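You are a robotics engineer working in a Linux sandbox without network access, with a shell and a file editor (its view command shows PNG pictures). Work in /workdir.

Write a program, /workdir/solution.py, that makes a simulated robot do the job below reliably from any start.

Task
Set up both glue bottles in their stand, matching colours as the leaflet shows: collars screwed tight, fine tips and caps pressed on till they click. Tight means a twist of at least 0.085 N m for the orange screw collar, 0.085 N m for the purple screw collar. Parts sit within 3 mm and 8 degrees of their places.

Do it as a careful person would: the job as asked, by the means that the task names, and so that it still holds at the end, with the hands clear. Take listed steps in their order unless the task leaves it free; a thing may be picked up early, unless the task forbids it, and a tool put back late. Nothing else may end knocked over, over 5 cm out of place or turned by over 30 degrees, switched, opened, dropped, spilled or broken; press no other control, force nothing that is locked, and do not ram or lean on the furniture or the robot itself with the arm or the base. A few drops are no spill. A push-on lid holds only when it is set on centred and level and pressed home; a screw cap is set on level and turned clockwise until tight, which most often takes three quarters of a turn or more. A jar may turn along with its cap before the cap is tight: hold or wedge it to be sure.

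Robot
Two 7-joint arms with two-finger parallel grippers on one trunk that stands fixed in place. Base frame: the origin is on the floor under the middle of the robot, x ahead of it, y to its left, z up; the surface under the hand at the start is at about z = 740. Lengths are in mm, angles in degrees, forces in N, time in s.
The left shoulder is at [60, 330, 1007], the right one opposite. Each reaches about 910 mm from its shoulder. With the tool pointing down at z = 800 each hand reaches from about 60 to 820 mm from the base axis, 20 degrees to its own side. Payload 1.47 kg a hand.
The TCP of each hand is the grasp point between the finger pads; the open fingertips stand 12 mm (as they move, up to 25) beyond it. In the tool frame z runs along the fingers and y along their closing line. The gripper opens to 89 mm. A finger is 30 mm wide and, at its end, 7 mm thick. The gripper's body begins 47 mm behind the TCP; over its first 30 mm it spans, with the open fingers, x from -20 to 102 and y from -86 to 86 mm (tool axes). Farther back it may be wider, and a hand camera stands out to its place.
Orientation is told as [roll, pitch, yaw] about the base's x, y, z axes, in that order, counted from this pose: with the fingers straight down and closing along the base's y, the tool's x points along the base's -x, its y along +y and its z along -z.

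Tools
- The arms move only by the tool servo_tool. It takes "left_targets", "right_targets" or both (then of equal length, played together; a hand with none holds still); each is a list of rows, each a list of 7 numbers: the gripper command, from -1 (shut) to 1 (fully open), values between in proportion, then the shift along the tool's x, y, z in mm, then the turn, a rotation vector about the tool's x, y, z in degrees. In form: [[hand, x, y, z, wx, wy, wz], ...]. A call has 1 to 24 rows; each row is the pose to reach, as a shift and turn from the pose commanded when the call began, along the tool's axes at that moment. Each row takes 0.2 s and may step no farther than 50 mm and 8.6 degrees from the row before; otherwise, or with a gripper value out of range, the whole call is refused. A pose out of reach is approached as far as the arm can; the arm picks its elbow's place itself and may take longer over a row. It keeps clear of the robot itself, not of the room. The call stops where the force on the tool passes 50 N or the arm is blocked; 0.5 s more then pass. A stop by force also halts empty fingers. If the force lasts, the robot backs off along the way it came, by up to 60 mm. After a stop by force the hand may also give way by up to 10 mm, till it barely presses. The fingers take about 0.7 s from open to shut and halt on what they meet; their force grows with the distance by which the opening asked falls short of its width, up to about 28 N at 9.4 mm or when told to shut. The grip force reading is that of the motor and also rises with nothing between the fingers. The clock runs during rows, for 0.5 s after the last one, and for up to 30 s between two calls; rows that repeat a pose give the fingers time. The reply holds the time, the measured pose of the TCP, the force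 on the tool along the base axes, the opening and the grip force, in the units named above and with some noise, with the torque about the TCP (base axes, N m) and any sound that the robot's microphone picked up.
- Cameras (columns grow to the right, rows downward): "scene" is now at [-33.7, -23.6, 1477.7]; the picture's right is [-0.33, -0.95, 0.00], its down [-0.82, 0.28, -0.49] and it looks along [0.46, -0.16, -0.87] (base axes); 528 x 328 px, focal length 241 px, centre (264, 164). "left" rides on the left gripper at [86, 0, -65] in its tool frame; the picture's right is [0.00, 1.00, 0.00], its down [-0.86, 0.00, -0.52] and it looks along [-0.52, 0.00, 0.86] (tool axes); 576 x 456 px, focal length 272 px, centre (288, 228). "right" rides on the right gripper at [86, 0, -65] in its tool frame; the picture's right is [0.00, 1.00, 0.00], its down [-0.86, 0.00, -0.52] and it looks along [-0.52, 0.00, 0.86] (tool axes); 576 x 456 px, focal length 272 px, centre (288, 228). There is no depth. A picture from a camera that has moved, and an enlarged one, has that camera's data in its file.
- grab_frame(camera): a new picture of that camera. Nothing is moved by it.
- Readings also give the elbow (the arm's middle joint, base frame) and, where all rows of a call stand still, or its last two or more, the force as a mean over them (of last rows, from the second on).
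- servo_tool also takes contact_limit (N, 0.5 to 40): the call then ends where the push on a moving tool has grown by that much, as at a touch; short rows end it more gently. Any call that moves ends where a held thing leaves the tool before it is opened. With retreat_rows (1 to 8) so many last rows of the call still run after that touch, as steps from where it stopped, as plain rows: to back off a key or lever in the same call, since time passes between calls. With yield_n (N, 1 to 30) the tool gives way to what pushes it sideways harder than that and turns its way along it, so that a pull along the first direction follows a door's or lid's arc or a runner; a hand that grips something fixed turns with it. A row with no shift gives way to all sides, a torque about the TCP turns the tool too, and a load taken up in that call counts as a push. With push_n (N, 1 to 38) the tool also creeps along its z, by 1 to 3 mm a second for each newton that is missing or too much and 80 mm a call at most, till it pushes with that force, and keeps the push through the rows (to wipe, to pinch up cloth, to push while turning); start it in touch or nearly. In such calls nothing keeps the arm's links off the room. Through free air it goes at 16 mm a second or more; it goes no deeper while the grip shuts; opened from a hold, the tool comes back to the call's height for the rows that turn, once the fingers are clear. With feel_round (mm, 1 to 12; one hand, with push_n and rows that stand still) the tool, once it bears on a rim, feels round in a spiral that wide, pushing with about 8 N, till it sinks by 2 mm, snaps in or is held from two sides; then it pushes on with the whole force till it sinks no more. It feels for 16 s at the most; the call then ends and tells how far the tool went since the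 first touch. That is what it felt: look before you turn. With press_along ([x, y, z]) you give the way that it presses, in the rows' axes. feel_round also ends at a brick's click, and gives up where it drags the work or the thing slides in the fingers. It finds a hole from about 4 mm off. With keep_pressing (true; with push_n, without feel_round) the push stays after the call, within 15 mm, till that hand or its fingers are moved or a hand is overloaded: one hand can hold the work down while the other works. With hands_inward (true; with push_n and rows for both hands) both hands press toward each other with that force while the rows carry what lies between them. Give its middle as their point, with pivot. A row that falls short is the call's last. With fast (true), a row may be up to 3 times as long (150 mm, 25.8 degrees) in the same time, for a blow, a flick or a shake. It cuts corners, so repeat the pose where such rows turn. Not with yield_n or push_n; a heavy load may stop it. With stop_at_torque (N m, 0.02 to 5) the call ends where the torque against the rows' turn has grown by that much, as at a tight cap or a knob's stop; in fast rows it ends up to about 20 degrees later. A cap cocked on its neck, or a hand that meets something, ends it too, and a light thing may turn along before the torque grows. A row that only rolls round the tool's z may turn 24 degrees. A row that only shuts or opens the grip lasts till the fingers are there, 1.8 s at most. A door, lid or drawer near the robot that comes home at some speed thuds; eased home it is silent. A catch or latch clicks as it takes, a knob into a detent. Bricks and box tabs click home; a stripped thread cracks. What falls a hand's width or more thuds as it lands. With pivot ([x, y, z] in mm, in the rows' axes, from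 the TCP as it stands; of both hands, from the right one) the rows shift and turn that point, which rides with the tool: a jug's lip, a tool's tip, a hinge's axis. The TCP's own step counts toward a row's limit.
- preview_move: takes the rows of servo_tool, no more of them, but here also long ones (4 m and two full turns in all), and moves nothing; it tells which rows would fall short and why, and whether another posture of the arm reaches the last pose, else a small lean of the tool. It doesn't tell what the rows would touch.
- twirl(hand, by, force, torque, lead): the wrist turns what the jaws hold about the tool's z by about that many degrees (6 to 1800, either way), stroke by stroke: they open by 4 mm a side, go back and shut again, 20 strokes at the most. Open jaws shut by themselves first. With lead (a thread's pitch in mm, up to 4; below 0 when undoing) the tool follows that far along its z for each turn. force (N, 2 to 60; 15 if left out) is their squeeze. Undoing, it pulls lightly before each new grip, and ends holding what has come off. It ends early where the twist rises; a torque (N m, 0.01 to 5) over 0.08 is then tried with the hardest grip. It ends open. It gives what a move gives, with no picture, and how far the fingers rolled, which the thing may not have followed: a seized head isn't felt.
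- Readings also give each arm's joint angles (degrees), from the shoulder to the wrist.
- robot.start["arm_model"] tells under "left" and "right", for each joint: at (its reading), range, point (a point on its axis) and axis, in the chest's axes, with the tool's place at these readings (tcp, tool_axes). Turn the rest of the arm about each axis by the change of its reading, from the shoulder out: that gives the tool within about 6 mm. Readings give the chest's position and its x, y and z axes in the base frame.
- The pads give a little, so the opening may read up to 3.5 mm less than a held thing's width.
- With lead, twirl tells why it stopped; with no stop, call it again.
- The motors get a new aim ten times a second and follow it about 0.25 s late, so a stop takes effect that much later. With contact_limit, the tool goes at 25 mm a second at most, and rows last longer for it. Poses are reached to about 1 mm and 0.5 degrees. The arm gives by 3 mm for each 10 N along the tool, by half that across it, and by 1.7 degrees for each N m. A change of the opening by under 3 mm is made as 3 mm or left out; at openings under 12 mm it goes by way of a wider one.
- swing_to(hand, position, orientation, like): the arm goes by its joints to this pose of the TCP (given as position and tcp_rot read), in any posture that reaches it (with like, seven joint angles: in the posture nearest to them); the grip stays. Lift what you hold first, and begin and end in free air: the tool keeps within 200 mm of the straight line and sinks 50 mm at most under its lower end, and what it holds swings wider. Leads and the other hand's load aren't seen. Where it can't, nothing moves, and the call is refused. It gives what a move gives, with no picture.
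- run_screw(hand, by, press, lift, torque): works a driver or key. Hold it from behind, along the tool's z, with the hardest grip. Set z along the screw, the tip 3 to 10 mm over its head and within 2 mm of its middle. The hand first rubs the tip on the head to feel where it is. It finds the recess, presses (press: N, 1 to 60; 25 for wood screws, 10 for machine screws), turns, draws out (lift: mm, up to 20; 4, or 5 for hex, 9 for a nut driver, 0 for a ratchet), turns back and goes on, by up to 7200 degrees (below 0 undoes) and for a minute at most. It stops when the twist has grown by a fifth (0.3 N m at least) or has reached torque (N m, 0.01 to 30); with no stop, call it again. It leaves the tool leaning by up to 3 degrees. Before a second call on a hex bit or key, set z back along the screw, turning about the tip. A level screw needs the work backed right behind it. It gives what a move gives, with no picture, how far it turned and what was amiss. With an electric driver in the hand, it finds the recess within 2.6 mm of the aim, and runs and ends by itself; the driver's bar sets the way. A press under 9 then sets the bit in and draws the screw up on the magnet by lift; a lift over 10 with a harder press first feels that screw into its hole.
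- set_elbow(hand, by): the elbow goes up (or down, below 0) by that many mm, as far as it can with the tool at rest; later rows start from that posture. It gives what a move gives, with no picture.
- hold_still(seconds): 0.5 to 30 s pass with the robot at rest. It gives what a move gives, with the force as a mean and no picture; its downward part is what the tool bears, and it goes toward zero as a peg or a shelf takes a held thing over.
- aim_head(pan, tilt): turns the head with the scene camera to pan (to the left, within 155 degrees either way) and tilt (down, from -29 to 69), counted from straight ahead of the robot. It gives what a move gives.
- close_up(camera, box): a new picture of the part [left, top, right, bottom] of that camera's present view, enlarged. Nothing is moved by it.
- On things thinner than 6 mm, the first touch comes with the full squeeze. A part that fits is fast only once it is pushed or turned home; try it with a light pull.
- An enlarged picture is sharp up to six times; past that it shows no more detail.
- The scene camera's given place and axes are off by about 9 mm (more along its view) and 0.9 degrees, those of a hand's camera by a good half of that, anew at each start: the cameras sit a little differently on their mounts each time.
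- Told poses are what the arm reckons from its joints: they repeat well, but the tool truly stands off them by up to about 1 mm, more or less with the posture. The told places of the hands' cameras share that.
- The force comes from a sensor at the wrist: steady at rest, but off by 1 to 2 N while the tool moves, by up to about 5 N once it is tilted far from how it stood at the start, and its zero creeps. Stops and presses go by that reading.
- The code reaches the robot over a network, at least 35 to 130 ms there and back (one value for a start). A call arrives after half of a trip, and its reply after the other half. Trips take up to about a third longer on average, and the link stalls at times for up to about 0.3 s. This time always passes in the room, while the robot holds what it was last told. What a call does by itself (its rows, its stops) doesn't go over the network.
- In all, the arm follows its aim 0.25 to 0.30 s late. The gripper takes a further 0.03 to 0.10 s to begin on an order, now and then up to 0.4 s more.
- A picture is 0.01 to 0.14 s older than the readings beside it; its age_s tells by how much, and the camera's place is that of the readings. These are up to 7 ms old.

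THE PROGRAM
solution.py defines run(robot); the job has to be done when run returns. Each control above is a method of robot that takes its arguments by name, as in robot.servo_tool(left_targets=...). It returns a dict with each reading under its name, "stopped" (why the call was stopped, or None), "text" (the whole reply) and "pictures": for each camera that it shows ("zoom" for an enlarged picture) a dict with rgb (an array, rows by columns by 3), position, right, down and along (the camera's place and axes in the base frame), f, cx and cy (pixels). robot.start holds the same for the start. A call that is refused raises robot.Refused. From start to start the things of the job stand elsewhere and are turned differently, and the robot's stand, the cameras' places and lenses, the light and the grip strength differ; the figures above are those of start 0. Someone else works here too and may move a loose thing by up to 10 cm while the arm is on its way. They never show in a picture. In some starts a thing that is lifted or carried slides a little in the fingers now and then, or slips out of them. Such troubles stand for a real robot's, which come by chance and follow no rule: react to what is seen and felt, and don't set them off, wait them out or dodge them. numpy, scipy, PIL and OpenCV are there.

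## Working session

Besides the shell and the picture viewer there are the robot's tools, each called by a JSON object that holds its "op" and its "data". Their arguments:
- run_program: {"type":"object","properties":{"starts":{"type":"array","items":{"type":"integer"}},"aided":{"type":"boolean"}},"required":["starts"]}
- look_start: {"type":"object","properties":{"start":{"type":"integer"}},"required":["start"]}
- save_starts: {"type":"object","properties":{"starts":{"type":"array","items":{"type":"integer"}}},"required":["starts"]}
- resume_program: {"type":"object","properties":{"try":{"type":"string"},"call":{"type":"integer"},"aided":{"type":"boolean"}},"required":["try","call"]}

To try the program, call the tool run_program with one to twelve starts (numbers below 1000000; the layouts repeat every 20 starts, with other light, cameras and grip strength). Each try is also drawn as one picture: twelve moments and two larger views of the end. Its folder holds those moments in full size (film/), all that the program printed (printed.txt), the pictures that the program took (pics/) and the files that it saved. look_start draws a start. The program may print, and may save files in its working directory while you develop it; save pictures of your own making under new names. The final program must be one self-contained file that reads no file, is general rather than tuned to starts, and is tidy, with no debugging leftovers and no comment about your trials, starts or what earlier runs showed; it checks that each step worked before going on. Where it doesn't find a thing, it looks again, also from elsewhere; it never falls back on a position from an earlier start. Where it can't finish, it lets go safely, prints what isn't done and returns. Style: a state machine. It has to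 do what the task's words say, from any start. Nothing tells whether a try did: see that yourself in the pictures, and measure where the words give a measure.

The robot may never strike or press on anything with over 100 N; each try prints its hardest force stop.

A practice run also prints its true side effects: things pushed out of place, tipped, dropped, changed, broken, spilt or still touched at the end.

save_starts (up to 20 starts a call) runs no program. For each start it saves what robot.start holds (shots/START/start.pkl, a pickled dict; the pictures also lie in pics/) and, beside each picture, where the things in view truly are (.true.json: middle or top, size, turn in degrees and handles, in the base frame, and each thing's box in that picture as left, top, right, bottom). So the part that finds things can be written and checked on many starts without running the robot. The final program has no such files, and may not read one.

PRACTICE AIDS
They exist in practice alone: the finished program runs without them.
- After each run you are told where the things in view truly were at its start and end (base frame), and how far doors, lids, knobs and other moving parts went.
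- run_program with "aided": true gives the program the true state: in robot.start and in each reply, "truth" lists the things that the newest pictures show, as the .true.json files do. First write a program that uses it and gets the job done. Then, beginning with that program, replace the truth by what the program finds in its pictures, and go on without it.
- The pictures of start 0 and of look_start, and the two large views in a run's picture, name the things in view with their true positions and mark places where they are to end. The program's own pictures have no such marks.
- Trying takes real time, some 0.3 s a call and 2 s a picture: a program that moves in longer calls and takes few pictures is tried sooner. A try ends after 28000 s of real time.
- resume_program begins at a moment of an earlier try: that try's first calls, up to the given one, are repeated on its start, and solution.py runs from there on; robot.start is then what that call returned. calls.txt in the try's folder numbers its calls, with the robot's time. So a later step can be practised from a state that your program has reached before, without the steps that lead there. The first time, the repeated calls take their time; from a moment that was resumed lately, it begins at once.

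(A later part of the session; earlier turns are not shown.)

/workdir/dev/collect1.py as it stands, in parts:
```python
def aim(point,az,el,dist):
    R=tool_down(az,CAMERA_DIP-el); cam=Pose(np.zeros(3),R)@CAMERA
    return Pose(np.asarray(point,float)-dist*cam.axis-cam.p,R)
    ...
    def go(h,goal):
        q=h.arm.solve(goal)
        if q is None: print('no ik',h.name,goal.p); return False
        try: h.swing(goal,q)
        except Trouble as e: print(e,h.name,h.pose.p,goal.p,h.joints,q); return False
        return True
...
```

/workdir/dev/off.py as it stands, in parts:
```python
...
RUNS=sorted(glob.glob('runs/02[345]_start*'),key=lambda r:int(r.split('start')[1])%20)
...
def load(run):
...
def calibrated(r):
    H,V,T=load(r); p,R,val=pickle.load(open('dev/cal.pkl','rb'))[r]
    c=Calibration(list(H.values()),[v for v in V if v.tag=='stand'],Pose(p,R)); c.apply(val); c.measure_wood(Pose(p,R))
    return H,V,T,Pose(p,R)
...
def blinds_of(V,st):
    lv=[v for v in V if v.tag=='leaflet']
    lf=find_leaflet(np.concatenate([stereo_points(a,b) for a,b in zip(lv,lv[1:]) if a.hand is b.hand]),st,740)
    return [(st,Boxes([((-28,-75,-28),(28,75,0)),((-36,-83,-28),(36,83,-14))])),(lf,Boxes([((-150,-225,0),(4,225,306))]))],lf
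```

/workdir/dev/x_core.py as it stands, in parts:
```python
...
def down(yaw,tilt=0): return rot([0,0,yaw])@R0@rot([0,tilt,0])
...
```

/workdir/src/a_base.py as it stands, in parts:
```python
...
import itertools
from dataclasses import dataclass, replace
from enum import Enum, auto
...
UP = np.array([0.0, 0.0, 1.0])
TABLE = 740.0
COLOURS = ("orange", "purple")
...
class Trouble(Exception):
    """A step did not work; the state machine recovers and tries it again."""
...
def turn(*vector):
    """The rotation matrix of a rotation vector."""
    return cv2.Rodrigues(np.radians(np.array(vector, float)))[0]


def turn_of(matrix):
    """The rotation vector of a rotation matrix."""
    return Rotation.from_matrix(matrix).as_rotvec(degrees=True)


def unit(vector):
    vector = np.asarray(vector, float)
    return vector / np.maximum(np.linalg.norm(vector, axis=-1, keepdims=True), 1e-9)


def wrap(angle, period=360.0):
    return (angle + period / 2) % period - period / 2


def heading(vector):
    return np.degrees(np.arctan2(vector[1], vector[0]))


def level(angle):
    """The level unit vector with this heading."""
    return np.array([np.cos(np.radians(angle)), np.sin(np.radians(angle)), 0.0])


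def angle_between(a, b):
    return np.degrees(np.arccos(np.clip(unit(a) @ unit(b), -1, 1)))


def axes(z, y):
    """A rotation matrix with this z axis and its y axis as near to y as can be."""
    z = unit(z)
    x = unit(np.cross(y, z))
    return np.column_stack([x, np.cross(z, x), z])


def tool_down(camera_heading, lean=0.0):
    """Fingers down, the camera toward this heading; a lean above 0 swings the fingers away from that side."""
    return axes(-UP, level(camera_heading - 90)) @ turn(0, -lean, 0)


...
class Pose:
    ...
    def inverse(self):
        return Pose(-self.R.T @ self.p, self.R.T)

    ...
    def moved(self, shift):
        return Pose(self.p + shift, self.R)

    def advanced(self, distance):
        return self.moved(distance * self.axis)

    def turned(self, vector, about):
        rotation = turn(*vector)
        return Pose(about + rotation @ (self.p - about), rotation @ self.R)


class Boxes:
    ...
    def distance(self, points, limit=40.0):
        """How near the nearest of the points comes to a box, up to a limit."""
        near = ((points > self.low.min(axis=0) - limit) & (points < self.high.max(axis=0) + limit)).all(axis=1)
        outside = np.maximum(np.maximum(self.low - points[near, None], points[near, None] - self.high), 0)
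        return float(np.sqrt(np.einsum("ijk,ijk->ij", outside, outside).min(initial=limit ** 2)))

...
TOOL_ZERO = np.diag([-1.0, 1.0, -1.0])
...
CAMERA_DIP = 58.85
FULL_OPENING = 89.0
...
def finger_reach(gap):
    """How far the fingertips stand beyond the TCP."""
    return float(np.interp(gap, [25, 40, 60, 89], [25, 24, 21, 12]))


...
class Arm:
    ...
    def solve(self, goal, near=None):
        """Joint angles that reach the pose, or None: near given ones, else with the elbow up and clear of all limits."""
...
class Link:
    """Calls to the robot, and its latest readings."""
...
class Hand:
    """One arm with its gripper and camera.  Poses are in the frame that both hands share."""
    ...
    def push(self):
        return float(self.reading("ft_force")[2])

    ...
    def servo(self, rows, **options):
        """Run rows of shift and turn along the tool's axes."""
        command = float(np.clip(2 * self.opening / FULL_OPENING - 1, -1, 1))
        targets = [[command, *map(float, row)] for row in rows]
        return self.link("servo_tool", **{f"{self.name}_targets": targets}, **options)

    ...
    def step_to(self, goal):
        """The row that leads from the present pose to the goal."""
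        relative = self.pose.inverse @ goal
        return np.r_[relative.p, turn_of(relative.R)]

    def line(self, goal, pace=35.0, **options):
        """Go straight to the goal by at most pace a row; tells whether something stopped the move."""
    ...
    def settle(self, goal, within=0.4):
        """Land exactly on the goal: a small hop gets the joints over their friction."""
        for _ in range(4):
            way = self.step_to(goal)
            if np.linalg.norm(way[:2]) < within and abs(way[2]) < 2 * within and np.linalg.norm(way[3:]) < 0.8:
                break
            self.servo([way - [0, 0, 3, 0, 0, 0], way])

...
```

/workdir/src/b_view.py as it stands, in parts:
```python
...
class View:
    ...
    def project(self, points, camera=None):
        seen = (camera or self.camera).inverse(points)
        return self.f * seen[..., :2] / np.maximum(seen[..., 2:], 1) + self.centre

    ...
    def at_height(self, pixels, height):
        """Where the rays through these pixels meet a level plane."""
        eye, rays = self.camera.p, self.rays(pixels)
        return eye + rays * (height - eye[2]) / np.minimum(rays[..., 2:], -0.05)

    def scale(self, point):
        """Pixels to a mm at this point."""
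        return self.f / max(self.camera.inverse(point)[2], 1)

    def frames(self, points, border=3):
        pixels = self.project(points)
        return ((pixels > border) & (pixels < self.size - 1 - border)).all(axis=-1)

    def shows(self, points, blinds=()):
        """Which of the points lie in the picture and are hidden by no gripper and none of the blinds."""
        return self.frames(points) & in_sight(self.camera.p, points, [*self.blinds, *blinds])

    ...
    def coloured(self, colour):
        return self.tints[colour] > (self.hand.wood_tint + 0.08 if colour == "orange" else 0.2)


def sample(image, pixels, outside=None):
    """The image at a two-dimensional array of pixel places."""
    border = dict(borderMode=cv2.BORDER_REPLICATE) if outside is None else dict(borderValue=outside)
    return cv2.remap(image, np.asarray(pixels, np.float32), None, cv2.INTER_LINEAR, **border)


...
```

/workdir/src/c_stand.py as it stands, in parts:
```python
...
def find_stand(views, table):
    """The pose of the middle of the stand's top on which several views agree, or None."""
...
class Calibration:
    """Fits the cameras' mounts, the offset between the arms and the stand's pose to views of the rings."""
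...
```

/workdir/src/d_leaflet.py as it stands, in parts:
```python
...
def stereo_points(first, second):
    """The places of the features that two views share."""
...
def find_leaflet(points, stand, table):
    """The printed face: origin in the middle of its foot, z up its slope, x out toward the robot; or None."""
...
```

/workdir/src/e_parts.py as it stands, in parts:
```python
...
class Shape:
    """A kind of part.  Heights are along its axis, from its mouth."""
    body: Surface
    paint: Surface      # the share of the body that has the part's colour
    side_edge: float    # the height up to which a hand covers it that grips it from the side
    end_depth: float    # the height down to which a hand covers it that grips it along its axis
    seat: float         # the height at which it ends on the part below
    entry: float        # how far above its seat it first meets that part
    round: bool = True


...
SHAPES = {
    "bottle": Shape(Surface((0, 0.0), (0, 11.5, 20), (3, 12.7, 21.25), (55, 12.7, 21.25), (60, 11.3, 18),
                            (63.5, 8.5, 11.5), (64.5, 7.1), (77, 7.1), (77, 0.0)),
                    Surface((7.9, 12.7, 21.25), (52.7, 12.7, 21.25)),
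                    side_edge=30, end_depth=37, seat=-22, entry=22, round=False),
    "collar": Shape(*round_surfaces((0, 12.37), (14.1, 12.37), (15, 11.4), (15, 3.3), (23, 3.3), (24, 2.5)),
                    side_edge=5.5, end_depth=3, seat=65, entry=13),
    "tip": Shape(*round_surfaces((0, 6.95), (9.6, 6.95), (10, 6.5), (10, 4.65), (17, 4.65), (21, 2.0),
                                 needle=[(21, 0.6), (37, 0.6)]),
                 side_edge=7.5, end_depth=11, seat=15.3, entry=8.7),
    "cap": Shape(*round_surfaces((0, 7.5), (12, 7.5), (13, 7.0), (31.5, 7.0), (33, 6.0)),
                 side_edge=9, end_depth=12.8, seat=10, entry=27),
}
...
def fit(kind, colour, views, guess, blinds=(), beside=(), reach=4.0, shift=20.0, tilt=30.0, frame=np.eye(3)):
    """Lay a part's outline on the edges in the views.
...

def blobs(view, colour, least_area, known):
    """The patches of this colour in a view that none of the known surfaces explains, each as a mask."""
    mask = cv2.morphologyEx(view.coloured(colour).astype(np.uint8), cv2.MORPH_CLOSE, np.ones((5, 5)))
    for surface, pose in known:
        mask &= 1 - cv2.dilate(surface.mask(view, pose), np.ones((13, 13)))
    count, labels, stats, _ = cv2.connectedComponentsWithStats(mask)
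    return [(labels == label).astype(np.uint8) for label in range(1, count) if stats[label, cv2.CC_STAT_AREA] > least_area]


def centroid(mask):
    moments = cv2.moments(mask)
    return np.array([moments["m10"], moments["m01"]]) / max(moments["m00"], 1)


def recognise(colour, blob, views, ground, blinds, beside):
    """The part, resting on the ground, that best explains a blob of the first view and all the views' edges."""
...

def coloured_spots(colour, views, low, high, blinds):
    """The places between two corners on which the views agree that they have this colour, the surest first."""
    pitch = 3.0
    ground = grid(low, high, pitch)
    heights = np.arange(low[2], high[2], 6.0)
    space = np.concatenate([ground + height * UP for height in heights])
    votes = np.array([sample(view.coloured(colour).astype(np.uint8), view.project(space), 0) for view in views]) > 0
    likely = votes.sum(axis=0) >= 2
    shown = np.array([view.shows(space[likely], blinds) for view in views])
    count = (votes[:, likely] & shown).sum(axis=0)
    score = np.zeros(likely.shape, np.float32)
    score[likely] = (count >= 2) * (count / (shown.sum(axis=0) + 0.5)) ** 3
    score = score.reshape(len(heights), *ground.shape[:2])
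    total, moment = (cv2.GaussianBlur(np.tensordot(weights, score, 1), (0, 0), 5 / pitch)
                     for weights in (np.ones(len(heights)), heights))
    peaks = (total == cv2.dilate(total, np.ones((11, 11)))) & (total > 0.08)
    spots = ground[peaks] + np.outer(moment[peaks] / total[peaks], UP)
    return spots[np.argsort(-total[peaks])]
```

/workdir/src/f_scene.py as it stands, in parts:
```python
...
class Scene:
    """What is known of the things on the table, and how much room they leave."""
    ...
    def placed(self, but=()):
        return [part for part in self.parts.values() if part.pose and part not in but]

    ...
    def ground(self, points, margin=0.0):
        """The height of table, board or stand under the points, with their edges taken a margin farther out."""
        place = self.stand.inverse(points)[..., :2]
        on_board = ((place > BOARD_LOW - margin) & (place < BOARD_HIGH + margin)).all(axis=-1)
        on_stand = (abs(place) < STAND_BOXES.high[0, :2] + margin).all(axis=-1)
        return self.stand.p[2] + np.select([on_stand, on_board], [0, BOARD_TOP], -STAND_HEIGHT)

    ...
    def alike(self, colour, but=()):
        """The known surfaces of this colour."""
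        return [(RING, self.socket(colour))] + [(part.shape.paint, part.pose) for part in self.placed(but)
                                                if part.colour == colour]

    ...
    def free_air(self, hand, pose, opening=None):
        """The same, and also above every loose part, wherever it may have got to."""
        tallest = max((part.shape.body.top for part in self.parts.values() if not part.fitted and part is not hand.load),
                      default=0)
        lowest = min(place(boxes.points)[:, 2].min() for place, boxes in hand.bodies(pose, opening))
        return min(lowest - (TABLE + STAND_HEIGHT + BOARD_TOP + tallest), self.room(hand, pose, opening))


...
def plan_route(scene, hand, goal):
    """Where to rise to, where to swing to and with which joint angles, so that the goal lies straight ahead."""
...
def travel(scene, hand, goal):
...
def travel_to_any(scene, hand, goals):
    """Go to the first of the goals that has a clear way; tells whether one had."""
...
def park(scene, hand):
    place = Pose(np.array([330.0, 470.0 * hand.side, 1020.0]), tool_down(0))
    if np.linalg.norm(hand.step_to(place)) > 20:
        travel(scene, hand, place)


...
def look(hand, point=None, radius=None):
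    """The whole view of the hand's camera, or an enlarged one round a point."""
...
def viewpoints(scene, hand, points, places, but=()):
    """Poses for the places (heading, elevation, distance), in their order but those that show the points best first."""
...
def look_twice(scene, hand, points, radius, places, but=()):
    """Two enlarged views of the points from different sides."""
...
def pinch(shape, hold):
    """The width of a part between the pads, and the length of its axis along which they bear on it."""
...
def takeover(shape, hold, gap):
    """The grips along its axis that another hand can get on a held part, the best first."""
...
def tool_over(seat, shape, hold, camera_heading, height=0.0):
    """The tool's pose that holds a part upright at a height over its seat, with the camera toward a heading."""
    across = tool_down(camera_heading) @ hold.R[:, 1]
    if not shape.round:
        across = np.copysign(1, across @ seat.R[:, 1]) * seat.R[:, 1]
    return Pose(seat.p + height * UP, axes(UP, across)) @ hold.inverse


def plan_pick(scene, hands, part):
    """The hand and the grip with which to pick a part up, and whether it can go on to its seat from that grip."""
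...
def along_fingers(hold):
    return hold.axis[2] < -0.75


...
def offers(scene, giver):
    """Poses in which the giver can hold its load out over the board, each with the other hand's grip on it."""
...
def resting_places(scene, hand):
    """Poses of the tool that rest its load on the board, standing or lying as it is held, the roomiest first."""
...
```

```bash
cd /workdir && python3 - <<'E'
def sub(path,old,new,count=1):
    s=open(path).read(); assert s.count(old)>=1,(path,old); open(path,'w').write(s.replace(old,new,count))
P='src/e_parts.py'
s=open(P).read()
a=s.index('def blobs('); b=s.index('def centroid')
s=s[:a]+'''def unexplained(view, colour, known):
    """The pixels of this colour that none of the known surfaces accounts for."""
    mask = cv2.morphologyEx(view.coloured(colour).astype(np.uint8), cv2.MORPH_CLOSE, np.ones((3, 3)))
    for surface, pose in known:
        rim = 3 + 2 * int(min(1.5 * view.scale(pose.p), 8))
        if view.frames(pose.p, -200):
            mask &= 1 - cv2.dilate(surface.mask(view, pose), np.ones((rim, rim)))
    return mask


def blobs(mask, least_area):
    """The patches of a mask, each as a mask, the largest first."""
    count, labels, stats, _ = cv2.connectedComponentsWithStats(cv2.morphologyEx(mask, cv2.MORPH_CLOSE, np.ones((5, 5))))
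    areas = stats[:, cv2.CC_STAT_AREA]
    return [(labels == label).astype(np.uint8) for label in np.argsort(-areas) if label and areas[label] > least_area]


'''+s[b:]
open(P,'w').write(s)
sub(P,"def coloured_spots(colour, views, low, high, blinds):","def coloured_spots(colour, views, low, high, blinds, known):")
sub(P,"sample(view.coloured(colour).astype(np.uint8), view.project(space), 0)","sample(unexplained(view, colour, known), view.project(space), 0)")
sub(P,"agree that they have this colour, the surest first","agree that something new has this colour, the surest first")
E
cat > src/g_find.py <<'E'


# ------------------------------------------------------------------------------------------ finding things

SURVEY_PLACES = ([(440, 200, 1050)], [(330, 120, 980), (520, 330, 1000)], [(270, 330, 1030), (560, 60, 1060)])
STAND_PLACES = ((0, 65, 230), (90, 35, 260), (90, 85, 230), (-90, 55, 200), (-170, 50, 230))
SURE = 0.62


def nearer(hands, point):
    return max(hands, key=lambda hand: hand.side * point[1])


def views_from(scene, hand, poses, *zoom):
    park(scene, hand.other)
    if hand.opening < FULL_OPENING:
        hand.grip(FULL_OPENING)
    return [look(hand, *zoom) for pose in poses if travel_to_any(scene, hand, [pose])]


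def survey(scene, hands, places):
    """Views all round from above, each hand on its own side."""
    return [view for hand in hands for view in views_from(
        scene, hand, [Pose(np.multiply(place, (1.0, hand.side, 1)), tool_down(angle * hand.side))
                      for place in places for angle in (0, -90, 90, 180)])]


def locate_fixtures(scene, hands, wide):
    """Find the stand in wide views, calibrate the cameras on it, and find the leaflet behind it."""
    guess = find_stand(wide, TABLE)
    if guess is None:
        raise Trouble("the stand is not in view")
    scene.stand, close, pairs = guess, [], []
    for hand in hands:
        close += views_from(scene, hand, [aim(guess.p, angle * hand.side, *rest) for angle, *rest in STAND_PLACES], guess.p, 75)
        pairs.append(views_from(scene, hand, [Pose(guess.p + (-40, aside * hand.side, 225), tool_down(0, -65))
                                              for aside in (0, 120)]))
    rings = guess(list(SOCKETS.values()))
    scene.stand, miss = Calibration(hands, close + [view for view in sum(pairs, wide) if view.shows(rings).all()], guess).run()
    if miss > 0.6:
        raise Trouble("the views of the stand do not agree")
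    points = np.concatenate([np.zeros((0, 3))] + [stereo_points(*pair) for pair in pairs if len(pair) == 2])
    behind_board = Pose(scene.stand([BOARD_HIGH[0] + 40, 0, -STAND_HEIGHT]), scene.stand.R @ turn(0, 30, 0) @ turn(0, 0, 180))
    scene.leaflet = find_leaflet(points, scene.stand, TABLE) or behind_board


def take_stock(scene, views, point, radius):
    """Recognise the loose parts round a point, and note where they lie."""
    for part in scene.placed():
        if not part.fitted and np.linalg.norm((part.middle - point)[:2]) < 0.6 * radius:
            part.pose = None
    for colour, pair in itertools.product(COLOURS, (views, views[::-1])):
        view = pair[0]
        for blob in blobs(unexplained(view, colour, scene.alike(colour)), 40 * view.scale(point) ** 2)[:4]:
            if np.linalg.norm(view.at_height(centroid(blob), point[2]) - point) > radius:
                continue
            sighting = recognise(colour, blob, pair, scene.ground, scene.blinds(), scene.alike(colour))
            part, points = scene.parts[colour, sighting.kind], sighting.pose(SHAPES[sighting.kind].body.points)
            afloat = np.clip(0, scene.height(points, 2), scene.height(points, -2))
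            if sighting.support > SURE and abs(afloat) < 4 and not part.fitted:
                part.pose = sighting.pose.moved(-afloat * UP)


def study(scene, hands, point, radius):
    hand = nearer(hands, point)
    around = np.array([point + 18 * level(angle) for angle in range(0, 360, 45)])
    places = [(angle * hand.side, elevation, distance) for elevation, distance in ((CAMERA_DIP, 250), (72, 290))
              for angle in (-90, 0, -150, 90, -45, 45, -120, 180, 135)]
    near = [part for part in scene.placed() if not part.fitted and np.linalg.norm(part.middle - point) < 0.6 * radius]
    take_stock(scene, look_twice(scene, hand, around, radius, places, near), point, radius)


def search(scene, hands, wide):
    """Study the coloured spots of wide views till no part is missing."""
    low, high = scene.stand.p + (-300, -460, -34), scene.stand.p + (260, 460, 35)
    for colour in COLOURS:
        own = [part for part in scene.parts.values() if part.colour == colour and not part.fitted]
        for spot in coloured_spots(colour, wide, low, high, scene.blinds(), scene.alike(colour))[:12]:
            printed = LEAFLET_BOXES.distance(scene.leaflet.inverse(spot[None])) < 12
            known = any(part.pose and np.linalg.norm(part.middle - spot) < 0.7 * part.shape.body.top for part in own)
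            if not printed and not known and not all(part.pose for part in own):
                with suppress(Trouble):
                    study(scene, hands, spot, 85)


def best_fit(scene, part, views, guesses, **options):
    """The best fit of a part from several guesses; the first one that is beyond doubt ends the search."""
    stack, best = [each for each in scene.parts.values() if each.colour == part.colour and each.fitted], None
    blinds, beside = scene.blinds([part, *stack]), scene.alike(part.colour, [part]) + options.pop("beside", [])
    for guess in guesses:
        sighting = fit(part.kind, part.colour, views, guess, blinds, beside, **options)
        best = max(best or sighting, sighting, key=lambda each: each.merit)
        if best.support > 0.8:
            break
    return best


def measure_hold(scene, hand, views):
    """See how the hand's load sits between its pads, where it may have slid or turned."""
    tool = hand.pose
    pads = tool.advanced(finger_reach(hand.gap) - 6).p
    guesses = [(tool @ hand.hold).turned(lean * tool.R[:, 1], pads).moved(tool.R @ (across, 0, along))
               for lean in (0, 14, -14, 30, -30) for across in (0, 6, -6) for along in (0, 6)]
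    sighting = best_fit(scene, hand.load, views, guesses, shift=5, tilt=(0.5, 10, 0.5), frame=tool.R)
    if sighting.support < 0.45:
        raise Trouble(f"the {hand.load} is not to be seen in the fingers")
    hand.hold = tool.inverse @ sighting.pose


def measure_fitted(scene, part, views, beside):
    """See where exactly a part stands that has been fitted; tells whether it is there."""
    upright = Pose(part.pose.p, axes(UP, part.pose.R[:, 1]))
    sighting = best_fit(scene, part, views, [upright], beside=beside, reach=3, shift=(3, 3, 1.5), tilt=(0.3, 0.3, 10))
    if sighting.support > 0.35:
        part.pose = sighting.pose
    return sighting.support > 0.35
E
cat > src/h_job.py <<'E'


# ------------------------------------------------------------------------------------------------ handling

LIGHT_PUSH, FIRM_PUSH = 4.0, 39.0
TIGHT_TWIST = 0.14
THREAD_PITCH = 1.75
SOCKET_PLAY = 12.0


def centred(hold):
    """A part's pose in the tool's frame once the pads have centred it and squared its axis."""
    axis = hold.axis * (1, 0, 1)
    squaring = turn(*np.degrees(np.cross(hold.axis, unit(axis))))
    return Pose(hold.p * (1, 0, 1), squaring @ hold.R)


def reach_in(hand, goal):
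    """Go gently to the goal; a touch just short of it is the ground."""
    if hand.line(goal, pace=4, contact_limit=4):
        short = np.linalg.norm(goal.p - hand.pose.p)
        hand.line(hand.pose.advanced(-1))
        if short > 3.5:
            raise Trouble(f"the {hand.name} fingers touched something")


def shut_on(hand, width):
    """Shut the fingers; tells whether they hold something this wide."""
    hand.grip(0)
    return -2.5 < hand.gap - width < 1.5


def release(hand):
    hand.grip(hand.gap + 14)
    if hand.load:
        hand.load.pose, hand.load = hand.pose @ hand.hold, None
    hand.line(hand.pose.advanced(-75))


def bear(hand, goal, down, loaded):
    """One step along the upright through the goal.  A load bends the arm outward, which is made up for."""
    pose = hand.pose
    shift = 0.85 * (goal.p - pose.p) * (1, 1, 0) - down * (UP + 0.22 * loaded * level(hand.arm.bearing(goal.p)))
    return hand.servo([np.r_[shift @ pose.R, 0.5 * turn_of(pose.R.T @ goal.R)]] * 2)


def press(hand, goal, force, overrun, keep=1.5):
    """Bear down till a click, a force or an overrun of the goal, then ease off to a small push.

    Tells whether it clicked, and how far above the goal the tool came to rest.
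    """
    zero, clicked = hand.push, False
    for _ in range(50):
        if clicked or hand.push - zero > force or hand.pose.p[2] < goal.p[2] - overrun:
            break
        reply = bear(hand, goal, 2.5, hand.push - zero > 2)
        clicked = any(sound in str(reply.get("heard", "")) for sound in ("snap", "click"))
    height = hand.pose.p[2] - goal.p[2]
    for _ in range(20):
        if hand.push - zero < keep:
            break
        bear(hand, goal, -np.clip((hand.push - zero - keep) / 2, 0.8, 5), True)
    return clicked, height


def roll(hand, angle, pace, lead=0.0, axis=UP, **options):
    """Turn clockwise about an axis of the tool and follow a thread; tells whether something stopped it."""
    count = int(np.ceil(abs(angle) / pace))
    rows = [np.r_[axis * lead / 360, axis] * angle * (index + 1) / count for index in range(count)]
    return bool(rows and hand.servo(rows, **options)["stopped"])


# --------------------------------------------------------------------------------------- the state machine

class State(Enum):
    SURVEY = auto()
    CHOOSE = auto()
    FIND = auto()
    PICK = auto()
    HAND_OVER = auto()
    LAY_DOWN = auto()
    ALIGN = auto()
    STAND_IN = auto()
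    START_THREAD = auto()
    SCREW = auto()
    PRESS = auto()
    CHECK = auto()
    REGRIP = auto()
    SQUARE = auto()
    RECOVER = auto()
    FINISH = auto()
    DONE = auto()


class Job:
    """Each state is the method of its name, which returns the next state."""

    MOST_TRIES = 14
    MOST_TROUBLES = 40

    def __init__(self, robot):
        link = Link(robot)
        self.hands = left, right = Hand(link, "left"), Hand(link, "right")
        left.other, right.other = right, left
        self.scene = Scene()
        self.survey_places = list(SURVEY_PLACES)
        self.calibrated = False
        self.reviewed = False
        self.part = None    # the part that is being worked on
        self.hand = None    # the hand that works on it

    def run(self):
        state, troubles = State.SURVEY, 0
        while state is not State.DONE:
            try:
                state = getattr(self, state.name.lower())()
            except Trouble as trouble:
                print(f"{state.name}: {trouble}")
                troubles += 1
                state = State.RECOVER if troubles < self.MOST_TROUBLES else State.FINISH

    def park_both(self):
        with suppress(Trouble):
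            park(self.scene, self.hands[0])
        for hand in self.hands[::-1]:
            park(self.scene, hand)

    def goal(self, height, camera_heading=None):
        """The pose of the working hand that has its load at this height over its seat."""
        if camera_heading is None:
            camera_heading = heading(self.hand.pose.R[:, 1]) + 90
        return tool_over(self.scene.seat(self.part), self.part.shape, self.hand.hold, camera_heading, height)

    def grasp(self, part):
        """Take hold of a part where it is; tells whether it can go on to its seat in that grip."""
        scene = self.scene
        self.park_both()
        hand, grip, goes = plan_pick(scene, self.hands, part)
        self.hand = hand
        hand.grip(grip.opening)
        standoff = finger_reach(grip.opening) - grip.hold(part.shape.body.points)[:, 2].min() + 20
        travel(scene, hand, (part.pose @ grip.hold.inverse).advanced(-standoff))
        view = look(hand, part.middle, 0.6 * part.shape.body.top + 12)
        sighting = best_fit(scene, part, [view], [part.pose], shift=(4, 4, 0.3), tilt=(1, 1, 6))
        if sighting.support < 0.45 or np.linalg.norm(sighting.pose(part.shape.paint.middle) - part.middle) > 4:
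            raise Trouble(f"the {part} is not where it was")
        goal = (part.pose @ grip.hold.inverse).turned(UP * (turn_of(sighting.pose.R @ part.pose.R.T) @ UP), part.middle)
        goal = goal.moved((sighting.pose(part.shape.paint.middle) - part.middle) * (1, 1, 0))
        hand.settle(goal.advanced(15 - standoff))
        reach_in(hand, goal)
        hold = centred(hand.pose.inverse @ goal @ grip.hold)
        if not shut_on(hand, grip.width):
            raise Trouble(f"the fingers did not get the {part}")
        hand.hold = hold
        return goes

    def survey(self):
        if not self.survey_places:
            return State.FINISH
        self.park_both()
        wide = survey(self.scene, self.hands, self.survey_places.pop(0))
        locate_fixtures(self.scene, self.hands, wide)
        self.calibrated = True
        search(self.scene, self.hands, wide)
        return State.CHOOSE

    def choose(self):
        """Go on with the first part that is not yet fitted; at the end look at both bottles once more."""
        scene = self.scene
        left = [part for part in scene.parts.values()
                if not part.fitted and all(each.tries < self.MOST_TRIES for each in scene.stack(part))]
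        if not left and not self.reviewed:
            self.reviewed = True
            for part in scene.placed([self.part]):
                part.fitted &= part.kind != "cap"
            return State.CHOOSE
        if not left:
            return State.FINISH
        self.part = part = left[0]
        part.tries += 1
        on_stack = part.pose is None or np.linalg.norm((part.pose.p - scene.seat(part).p)[:2]) < 12
        return State.CHECK if on_stack else State.FIND

    def find(self):
        """Look closely at the part where it was last seen; if it is not there, search from more and more places."""
        scene, part = self.scene, self.part
        for places in (None, *SURVEY_PLACES):
            if places:
                search(scene, self.hands, survey(scene, self.hands, places))
            if part.pose:
                study(scene, self.hands, part.middle, 75 if part.kind == "bottle" else 60)
            if part.pose:
                return State.PICK
        part.tries += self.MOST_TRIES // 2
        raise Trouble(f"the {part} is nowhere to be seen")

    def pick(self):
        goes = self.grasp(self.part)
        hand = self.hand
        hand.load, self.part.pose, self.part.tight = self.part, None, False
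        if hand.line(hand.pose.moved(45 * UP), pace=15) or hand.gap < 3:
            raise Trouble(f"the {self.part} did not come along")
        if not goes:
            return State.LAY_DOWN
        return State.ALIGN if along_fingers(hand.hold) else State.HAND_OVER

    def hand_over(self):
        """The other hand takes the part along its axis, so that its mouth points away from the fingers."""
        scene, part, giver, taker = self.scene, self.part, self.hand, self.hand.other

        def plan():
            grip = next(takeover(part.shape, giver.hold, giver.gap), None)
            if grip is None:
                raise Trouble(f"the {part} cannot be handed over as it is held")
            return grip, giver.pose @ giver.hold @ grip.hold.inverse

        if not travel_to_any(scene, giver, offers(scene, giver)):
            raise Trouble(f"there is no room to hand the {part} over")
        grip, goal = plan()
        standoff = part.shape.body.top - part.shape.end_depth + 20
        taker.grip(grip.opening)
        travel(scene, taker, goal.advanced(-standoff))
        middle = (giver.pose @ giver.hold)(part.shape.paint.middle)
        measure_hold(scene, giver, [look(hand, middle, 0.5 * part.shape.body.top + 12) for hand in (giver, taker)])
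        grip, goal = plan()
        taker.line(goal.advanced(-standoff))
        taker.settle(goal.advanced(15 - standoff))
        reach_in(taker, goal)
        for _ in range(2):
            hold = centred(taker.pose.inverse @ giver.pose @ giver.hold)
            if shut_on(taker, grip.width):
                break
            taker.grip(grip.opening)
            taker.line(taker.pose.advanced(-2))
        else:
            raise Trouble(f"the {taker.name} fingers did not get the {part}")
        giver.grip(giver.gap + 14)
        giver.load, taker.load, taker.hold, self.hand = None, part, hold, taker
        giver.line(giver.pose.advanced(-45).moved(15 * taker.pose.axis))
        return State.ALIGN

    def lay_down(self):
        """Rest the part on the board, to take it again in a better grip."""
        scene, hand = self.scene, self.hand
        park(scene, hand.other)
        if not travel_to_any(scene, hand, [tool.moved(30 * UP) for tool in resting_places(scene, hand)]):
            raise Trouble(f"there is no room to lay the {self.part} down")
        hand.line(hand.pose.moved(-40 * UP), pace=4, contact_limit=3)
        release(hand)
        return State.CHOOSE

    def align(self):
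        """Hold the part over its seat and let both cameras bring it into line."""
        scene, part, hand, observer = self.scene, self.part, self.hand, self.hand.other
        shape, below = part.shape, scene.stack(part)[-2:-1]
        park(scene, observer)
        headings = (0, -30 * hand.side, 30 * hand.side) if shape.round else (90 * hand.side, -90 * hand.side, 0)
        if not travel_to_any(scene, hand, [self.goal(shape.entry + 16, angle) for angle in headings]):
            raise Trouble(f"the {part} cannot be brought to its seat")
        points = np.concatenate([(hand.pose @ hand.hold)(shape.paint.points[::9]),
                                 *(each.pose(each.shape.paint.points[::9]) for each in below)])
        points = points[points[:, 2] > scene.stand.p[2] + 5]
        own = heading(hand.pose.R[:, 0])
        places = sorted(itertools.product(observer.side * np.arange(30, 151, 15), (14, 24), (200, 230, 270)),
                        key=lambda place: place[2] / 100 + place[1] / 15 + 2 * abs(level(place[0] - own)[0]))
        observer.grip(45)
        if not travel_to_any(scene, observer, viewpoints(scene, observer, points, places, below)):
            raise Trouble(f"the {observer.name} hand finds no place to look from")
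        middle, radius = (points.min(axis=0) + points.max(axis=0)) / 2 - 5 * UP, np.ptp(points[:, 2]) / 2 + 14
        for _ in range(5):
            views = [look(each, middle, radius) for each in (hand, observer)]
            measure_hold(scene, hand, views)
            for each in below:
                if not measure_fitted(scene, each, views, [(shape.paint, hand.pose @ hand.hold)]):
                    each.fitted = False
                    raise Trouble(f"the {each} is not in its place")
            if angle_between(hand.hold.axis, -UP) > shape.most_skew:
                raise Trouble(f"the {part} sits askew in the fingers")
            goal = self.goal(shape.entry + 5)
            way = hand.step_to(goal)
            if np.linalg.norm(way[:3]) < 1.2 and np.linalg.norm(way[3:]) < 1.5:
                return {"bottle": State.STAND_IN, "collar": State.START_THREAD}.get(part.kind, State.PRESS)
            hand.line(goal)
            hand.settle(goal)
        raise Trouble(f"the {part} does not come into line")

    def stand_in(self):
        _, height = press(self.hand, self.goal(0), LIGHT_PUSH + 2, 8)
        if height > 3:
            raise Trouble(f"the {self.part} does not go into its socket")
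        self.part.tight = True
        release(self.hand)
        return State.CHOOSE

    def start_thread(self):
        """Set the collar on the neck and give it a first turn about its own axis before the fingers let go."""
        hand, part = self.hand, self.part
        park(self.scene, hand.other)
        hand.settle(self.goal(part.shape.entry + 3))
        _, height = press(hand, self.goal(0), LIGHT_PUSH - 1, 0, keep=5)
        if hand.gap < 3 or abs(height - part.shape.entry) > 5:
            raise Trouble(f"the {part} did not come to rest on the neck")
        angle = min(wrap(heading(hand.pose.R[:, 0]) - hand.arm.bearing(hand.pose.p)) + 140, 150)
        about = dict(axis=-hand.hold.axis, pivot=hand.hold.p.tolist())
        before = hand.pose
        if roll(hand, angle, 8, THREAD_PITCH, stop_at_torque=0.06, **about):
            roll(hand, -abs(turn_of(before.R.T @ hand.pose.R)[2]) - 10, 8, THREAD_PITCH, **about)
            raise Trouble(f"the {part} does not take the thread")
        part.pose, hand.load = hand.pose @ hand.hold, None
        return State.SCREW

    def screw(self):
        """Turn the collar stroke by stroke till the wrist feels it tight, then turn the bottle back square."""
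        scene, hand, part = self.scene, self.hand, self.part
        width, centre = hand.gap, scene.seat(part).advanced(part.shape.end_depth + 1 + finger_reach(hand.gap)).p
        bearing = hand.arm.bearing(centre)
        for _ in range(16):
            hand.grip(width + 12)
            now = heading(hand.pose.R[:, 1]) + 90
            hand.line(Pose(centre, tool_down(now)))
            roll(hand, wrap(now - bearing) - 140, 22)
            hand.settle(Pose(centre, tool_down(bearing + 140)))
            zero = hand.twist
            if not shut_on(hand, width):
                raise Trouble(f"the {part} is not on the neck")
            if roll(hand, 260, 13, THREAD_PITCH, stop_at_torque=0.06):
                for _ in range(10):
                    roll(hand, 4, 4)
                    if hand.twist - zero > TIGHT_TWIST:
                        part.tight = True
                        roll(hand, -SOCKET_PLAY, 4, stop_at_torque=TIGHT_TWIST + 0.03)
                        part.pose = scene.seat(part)
                        release(hand)
                        return State.CHOOSE
        raise Trouble(f"the {part} does not come tight")

    def press(self):
        """Press a tip or cap on till it clicks; a cap that slides in the fingers is pressed from above."""
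        hand, part = self.hand, self.part
        clicked, height = press(hand, self.goal(0), FIRM_PUSH, 7)
        if not clicked and height > 3.5:
            raise Trouble(f"the {part} does not go on")
        release(hand)
        part.pose, part.tight = self.scene.seat(part), True
        if not clicked and part.kind == "cap":
            hand.grip(0)
            top = Pose(part.pose.advanced(part.shape.body.top + finger_reach(0)).p, tool_down(0))
            hand.line(top.advanced(-12))
            press(hand, top, FIRM_PUSH, 4)
            release(hand)
        return State.CHOOSE

    def check(self):
        """Look at the bottle from two sides: is the part on it, home and upright, and the bottle square?"""
        scene, part = self.scene, self.part
        shape, stack, socket = part.shape, scene.stack(part), scene.socket(part.colour)
        hand = nearer(self.hands, socket.p - scene.stand.p)
        top = scene.seat(part).p[2] + shape.body.top + shape.entry / 2 - socket.p[2]
        points = np.array([socket.p + 12 * level(angle) + height * UP
                           for angle in range(0, 360, 90) for height in np.linspace(5, top, 6)])
        places = [(angle * hand.side, elevation, distance) for elevation, distance in ((20, 230), (30, 260))
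                  for angle in (50, 130, 35, 115, 65, 145, 90, 15)]
        views = look_twice(scene, hand, points, top / 2 + 14, places, stack)
        part.pose = None
        for each in stack[:-1]:
            measure_fitted(scene, each, views, [(shape.paint, scene.seat(part))])
        seat = scene.seat(part)
        guesses = [seat.advanced(height).turned(lean, seat.advanced(height).p) for height in np.arange(0, shape.entry + 2, 4)
                   for lean in ((0, 0, 0), (15, 0, 0), (-15, 0, 0), (0, 15, 0), (0, -15, 0))]
        sighting = best_fit(scene, part, views, guesses, shift=5, tilt=10)
        off = seat.inverse(sighting.pose.p)
        if sighting.support < 0.5 or np.linalg.norm(off[:2]) > 12:
            return State.FIND
        part.pose = sighting.pose
        in_line = np.linalg.norm(off[:2]) < (3.5 if part.kind == "bottle" else 2) and part.pose.tilt < 6
        if in_line and abs(off[2]) < shape.home and (part.tight or part.kind == "bottle"):
            if len(stack) > 1 and abs(self.twisted()) > 4 and part.tries < self.MOST_TRIES - 4:
                return State.SQUARE
            part.fitted = True
            print(f"the {part} is in its place")
            return State.CHOOSE
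        return State.REGRIP if in_line and part.kind != "bottle" else State.PICK

    def twisted(self):
        """How far the bottle stands turned counterclockwise in its socket."""
        return wrap(heading(self.scene.stack(self.part)[0].pose.R[:, 1]) - heading(self.scene.stand.R[:, 1]), 180)

    def regrip(self):
        """Take hold again of a part that is on but not home."""
        self.grasp(self.part)
        return State.SCREW if self.part.kind == "collar" else State.PRESS

    def square(self):
        """Turn the bottle square in its socket by its tight collar."""
        self.grasp(self.scene.parts[self.part.colour, "collar"])
        roll(self.hand, self.twisted(), 3, stop_at_torque=0.04)
        release(self.hand)
        return State.CHOOSE

    def recover(self):
        """Draw both hands back, the empty one first; a part that is still held is laid down."""
        for hand in sorted(self.hands, key=lambda each: each.load is not None):
            if hand.load and hand.gap < 3:
                hand.load = None
            if not hand.load and hand.opening == 0:
                hand.grip(hand.gap + 14)
            if self.scene.free_air(hand, hand.pose) < AIR:
                hand.line(hand.pose.advanced(-70))
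        if not self.calibrated:
            return State.SURVEY
        return State.LAY_DOWN if self.hand and self.hand.load else State.CHOOSE

    def finish(self):
        """Let go of what is held, clear the hands and tell what is not done."""
        for hand in self.hands:
            with suppress(Trouble):
                if hand.load:
                    hand.line(hand.pose.moved((TABLE - hand.pose.p[2]) * UP), pace=5, contact_limit=4)
                    release(hand)
        with suppress(Trouble):
            self.park_both()
        undone = [str(part) for part in self.scene.parts.values() if not part.fitted]
        print("not done: " + ", ".join(undone) if undone else "both glue bottles are set up")
        return State.DONE


def run(robot):
    Job(robot).run()
E
python3 - <<'E'
def sub(path,old,new,count=1):
    s=open(path).read(); assert s.count(old)>=1,(path,old); open(path,'w').write(s.replace(old,new,count))
P='/workdir/src/e_parts.py'
sub(P,"    round: bool = True\n","    home: float         # how near to its seat it must look\n    most_skew: float    # how far off the fingers' direction it may be held while it is fitted\n    round: bool = True\n")
sub(P,"entry=22,","entry=22, home=2, most_skew=12,")
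sub(P,"entry=13)","entry=13, home=1.5, most_skew=10)")
sub(P,"entry=8.7)","entry=8.7, home=1, most_skew=7)")
sub(P,"entry=27)","entry=27, home=0.9, most_skew=7)")
sub('/workdir/src/a_base.py',"from dataclasses","from contextlib import suppress\nfrom dataclasses")
E
cat > t2.py <<'E'
exec(open('dev/off.py').read())
import sys
out={}
for r in RUNS:
    H,V,T,st=calibrated(r)
    sc=Scene(); sc.stand=st; _,sc.leaflet=blinds_of(V,st)
    t0=time.time(); s=''
    for n,t in T.items():
        vs=[v for v in V if v.tag==n]
        if len(vs)==2: take_stock(sc,vs,np.array(t['centre'],float),60 if 'bottle' in n else 36)
    for p in sc.parts.values():
        t=[t for n,t in T.items() if n.startswith(p.colour) and p.kind in n and 'foam' not in n]
        if not p.pose: s+=' %s:MISSING(%d)'%(p,len([v for v in V if t and v.tag==t[0]['name']])); continue
        c=p.pose(p.shape.body.middle); s+=' %.1f/%.0f'%(np.linalg.norm(c-t[0]['centre']),p.pose.tilt-t[0]['tilt'])
    print(r[-7:],s,'%.1fs'%(time.time()-t0))
    out[r]=(st,sc.leaflet,{k:p.pose for k,p in sc.parts.items()})
pickle.dump({r:((a.p,a.R),(b.p,b.R),{k:p and (p.p,p.R) for k,p in c.items()}) for r,(a,b,c) in out.items()},open('dev/scenes.pkl','wb'))
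E
python3 t2.py
```

```text
_start0  orange bottle:MISSING(1) purple bottle:MISSING(1) 0.7/0 1.7/1 0.8/-1 1.2/-2 1.6/-0 0.4/-1 2.1s
start21  orange bottle:MISSING(1) 0.8/0 0.6/1 0.5/1 0.6/-1 0.8/-1 0.7/1 1.0/-1 2.4s
start22  0.9/0 purple bottle:MISSING(1) 0.7/1 0.6/0 0.6/-1 0.7/-1 1.0/-0 0.9/0 2.4s
start23  1.1/0 purple bottle:MISSING(1) 0.7/0 0.4/1 0.8/-2 0.7/-2 0.8/-0 0.8/0 2.3s
start44  orange bottle:MISSING(1) 1.1/0 0.5/1 0.6/1 1.1/-1 0.8/-0 0.5/1 1.1/1 2.8s
_start4  orange bottle:MISSING(1) 1.2/0 1.2/1 1.0/1 0.9/-1 1.0/0 1.4/1 1.0/1 2.6s
_start5  0.9/-0 1.0/-0 0.4/1 0.5/1 0.9/-0 0.2/0 0.7/-1 0.5/-0 2.8s
start45  1.4/-0 1.2/-0 0.5/0 0.3/0 0.5/0 0.8/-0 0.8/-0 0.9/0 2.7s
start26  1.3/0 purple bottle:MISSING(1) 1.5/0 1.5/0 1.6/1 1.3/-0 1.1/1 1.2/-1 2.6s
start27  0.7/0 purple bottle:MISSING(1) 0.3/1 0.7/0 orange tip:MISSING(1) 0.5/-1 1.1/-2 0.8/-0 2.0s
start28  0.3/0 purple bottle:MISSING(1) orange collar:MISSING(1) 0.4/1 0.7/-0 0.6/0 0.7/1 0.6/-0 2.1s
start29  0.7/0 0.4/0 0.4/1 0.7/1 0.4/0 0.7/-1 0.9/-0 0.6/1 3.1s
start30  1.0/0 purple bottle:MISSING(1) 0.6/1 0.7/1 0.6/-1 1.7/-2 1.1/-0 0.9/1 2.6s
start31  0.7/0 purple bottle:MISSING(1) 0.2/1 0.2/1 0.7/-2 0.9/-2 0.7/0 0.8/-1 2.6s
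start32  1.7/0 1.3/0 0.9/1 0.7/0 0.8/-1 1.1/-1 1.0/0 1.2/-0 3.7s
start33  1.1/0 0.7/0 0.8/1 0.6/0 0.3/-0 1.0/-1 0.9/0 1.1/-0 2.9s
start34  1.0/0 0.9/0 0.6/1 1.3/-4 0.6/-0 0.9/-1 0.9/0 0.8/1 3.2s
start35  1.0/0 1.0/0 1.0/1 0.7/0 0.5/0 0.9/-2 0.5/0 0.9/2 3.8s
start36  0.8/0 purple bottle:MISSING(1) 0.6/1 0.4/-2 0.8/-1 0.6/-1 0.4/-0 0.9/0 2.6s
start37  0.8/0 purple bottle:MISSING(1) 0.5/1 1.3/1 0.9/1 0.8/-0 0.4/-0 0.9/-0 2.3s
start38  0.9/0 purple bottle:MISSING(1) 0.7/1 0.5/1 0.7/-1 1.0/-0 0.8/1 1.0/-0 2.4s
start39  0.5/0 0.9/0 0.3/0 0.4/1 0.5/-1 0.4/0 0.6/1 0.8/-1 3.4s
```

```bash
cd /workdir && cat > t3.py <<'E'
exec(open('dev/off.py').read())
SC=pickle.load(open('dev/scenes.pkl','rb'))
def setpose(h,pose):
    q=h.arm.solve(pose); assert q is not None
    L=h.link.readings; L[h.name+'_position']=pose.p+h.offset; L[h.name+'_tcp_rot']=Rotation.from_matrix(pose.R@TOOL_ZERO).as_euler('xyz',degrees=True); L[h.name+'_joint angles']=q
def setgap(h,g): h.link.readings[h.name+'_finger_gap']=g; h.opening=g
def parked(h): setpose(h,Pose(np.array([330.,470*h.side,1020]),tool_down(0)))
def scene_of(r):
    H,V,T,st=calibrated(r); a,b,c=SC[r]
    sc=Scene(); sc.stand=Pose(*a); sc.leaflet=Pose(*b)
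    for k,p in sc.parts.items():
        if c[k]: p.pose=Pose(*c[k])
        else:
            t=[t for n,t in T.items() if n.startswith(p.colour) and p.kind in n and 'foam' not in n][0]
            R=turn(0,0,t['yaw']+90)@turn(0,t['tilt'],0); p.pose=Pose(np.array(t['centre'],float)-R@p.shape.body.middle,R)
    return sc,list(H.values())
if __name__=='__main__':
  for r in RUNS:
    sc,hands=scene_of(r); s=''; t0=time.time()
    for p in sc.parts.values():
        for h in hands: parked(h); setgap(h,89); h.load=None
        try:
            h,g,go=plan_pick(sc,hands,p); tool=p.pose@g.hold.inverse
            room=sc.room(h,tool,g.opening,[p]); w,l=pinch(p.shape,g.hold)
            s+=' | %s%s %s%s ln%d r%d L%.0f'%(p.colour[0],p.kind[:2],h.name[0],'' if go else '!!RELAY',round(angle_between(tool.axis,-UP)),room,l)
            setgap(h,g.opening); plan_route(sc,h,tool.advanced(-50))
            setgap(h,g.width); h.load=p; h.hold=g.hold; p.pose=None
            if not along_fingers(g.hold):
                s+=' a' if g.hold.axis[0]>0 else ''
                o=next(offers(sc,h),None)
                if o is None: s+=' !!NOOFFER'
        except Trouble as e: s+=' | !!%s %s'%(p,e)
        p.pose=sc.seat(p); p.fitted=True
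    print(r[-7:],s,'%.0fs'%(time.time()-t0))
E
python3 t3.py
```

```text
_start0  | obo r ln0 r27 L18 | pbo r ln0 r16 L18 | oco r ln0 r27 L10 | pco r!!RELAY ln45 r36 L8 a !!NOOFFER | oti r ln0 r24 L8 | !!purple tip no grip fits the purple tip where it lies | oca r ln0 r40 L9 | pca r ln0 r40 L9 4s
start21  | obo r ln0 r33 L18 | pbo l ln0 r29 L18 | oco l ln1 r21 L10 | pco r ln1 r11 L10 | oti r ln0 r40 L8 | pti r ln0 r40 L8 a | oca r ln0 r40 L9 | pca l ln12 r8 L9 1s
start22  | obo r ln0 r15 L18 | pbo l ln0 r40 L18 | oco l ln1 r14 L10 | pco r ln0 r15 L10 | oti r ln12 r8 L8 | pti l ln0 r40 L8 | oca r ln25 r40 L6 | pca r ln12 r40 L8 1s
start23  | obo r ln0 r29 L18 | pbo l ln0 r40 L18 | oco l ln0 r40 L10 | pco r ln1 r11 L10 | oti l ln0 r31 L8 | pti l ln0 r40 L8 | oca r ln0 r7 L17 | pca l ln0 r8 L11 1s
start44  | obo r ln0 r28 L28 | pbo r ln0 r15 L18 | oco l ln1 r20 L10 | pco r ln1 r40 L10 | oti l ln0 r28 L8 | pti r ln0 r40 L8 | oca r!!RELAY ln45 r4 L8 a !!NOOFFER | pca l ln0 r8 L9 a 2s
_start4  | obo r ln0 r29 L26 | pbo r ln0 r14 L18 | oco l ln1 r20 L10 | pco r ln1 r40 L10 | oti l ln0 r28 L8 | pti r ln0 r40 L8 | oca r!!RELAY ln45 r4 L8 a !!NOOFFER | pca l ln0 r8 L9 a 2s
_start5  | obo r ln0 r40 L28 | !!orange bottle the right hand finds no clear way | pbo l ln12 r22 L32 a | oco l ln1 r27 L10 | pco l ln1 r16 L10 | oti l ln0 r8 L10 a | pti l ln0 r22 L8 | oca r ln0 r40 L9 | !!purple cap no grip fits the purple cap where it lies 1s
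start45  | obo r ln0 r40 L28 | !!orange bottle the right hand finds no clear way | pbo l ln12 r24 L32 a | oco l ln0 r28 L10 | pco l ln0 r15 L10 | oti l ln0 r8 L10 a | pti l ln0 r22 L8 | oca r ln0 r40 L9 | !!purple cap no grip fits the purple cap where it lies 1s
start26  | obo l ln0 r20 L18 | pbo l ln0 r40 L18 | oco l ln0 r25 L10 | pco r ln0 r40 L10 | oti l ln0 r40 L8 | pti r ln0 r11 L8 | oca r ln0 r40 L9 a | pca l ln0 r40 L9 1s
start27  | obo l ln0 r40 L18 | pbo l ln0 r40 L18 | oco l ln1 r40 L10 | pco r ln0 r20 L10 | !!orange tip no grip fits the orange tip where it lies | pti r ln0 r8 L8 | oca l!!RELAY ln25 r40 L6 !!NOOFFER | pca l ln0 r17 L9 1s
start28  | obo r ln0 r34 L18 | pbo l ln0 r38 L18 | oco l ln0 r9 L10 | !!orange collar the left hand finds no clear way | pco l ln1 r40 L10 | oti l ln0 r3 L8 | pti r ln0 r14 L8 | oca r ln0 r8 L9 | pca r ln0 r35 L9 1s
start29  | obo r ln0 r33 L18 | pbo r ln0 r23 L18 | oco l ln1 r23 L10 | pco r ln1 r21 L10 | oti l ln0 r9 L8 | pti r ln0 r23 L8 | oca r ln0 r40 L9 | pca r ln25 r4 L6 2s
start30  | obo r ln0 r40 L18 | pbo l ln0 r28 L18 | oco l ln1 r40 L10 | pco r ln1 r10 L10 | oti l ln0 r40 L8 | pti r ln0 r40 L8 | oca r ln0 r10 L17 | pca l ln0 r33 L9 1s
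start31  | obo l ln0 r30 L18 | pbo l ln0 r40 L18 | oco l ln1 r17 L10 | pco r ln1 r40 L10 | oti l ln0 r40 L8 | pti r ln0 r10 L8 | oca r ln0 r11 L9 | pca l ln0 r33 L9 1s
start32  | obo l ln0 r23 L18 | pbo l ln0 r19 L18 | oco r ln1 r22 L10 | pco r ln0 r8 L10 | oti l ln0 r40 L8 | pti r!!RELAY ln25 r3 L6 !!NOOFFER | oca l ln0 r40 L9 | pca l ln0 r40 L9 2s
start33  | obo r ln0 r40 L18 | pbo r ln0 r23 L18 | oco l ln1 r40 L10 | pco r ln0 r40 L10 | oti l ln0 r40 L8 | pti r ln0 r40 L8 | oca r ln0 r8 L17 | pca l ln12 r35 L8 1s
start34  | obo r ln0 r29 L18 | pbo l ln0 r31 L18 | oco l ln1 r11 L10 | pco l ln23 r40 L10 | oti l ln25 r5 L6 | pti l ln12 r40 L6 | oca r ln0 r40 L9 | pca l ln0 r40 L9 1s
start35  | obo l ln0 r10 L18 | pbo l ln0 r11 L18 | oco l ln1 r8 L10 | pco l ln0 r24 L10 | oti l ln0 r9 L10 | pti r ln0 r40 L8 | oca r ln0 r18 L9 a | pca l ln0 r22 L9 1s
start36  | obo r ln0 r34 L18 | pbo l ln0 r33 L18 | oco l ln1 r12 L10 | !!purple collar no grip fits the purple collar where it lies | oti l ln0 r15 L8 | pti l ln0 r40 L8 | oca r ln0 r40 L9 | pca l ln0 r40 L9 1s
start37  | obo r ln0 r35 L18 | pbo l ln0 r40 L18 | oco l ln1 r35 L10 | pco r ln1 r40 L4 | oti r ln12 r40 L6 | pti l ln0 r33 L8 | oca r ln0 r40 L9 | pca l ln0 r40 L9 1s
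start38  | obo r ln0 r32 L18 | pbo l ln0 r40 L18 | oco l ln1 r35 L10 | pco r ln1 r9 L10 | oti l ln0 r40 L8 | pti l ln0 r40 L8 | oca r ln0 r26 L9 | pca l ln0 r40 L9 1s
start39  | obo r ln0 r40 L18 | pbo l ln0 r37 L18 | oco r ln0 r40 L10 | pco r ln1 r25 L10 | oti r!!RELAY ln25 r3 L6 !!NOOFFER | pti r ln0 r40 L8 | oca r!!RELAY ln25 r3 L6 a !!NOOFFER | pca l ln0 r17 L9 2s
```

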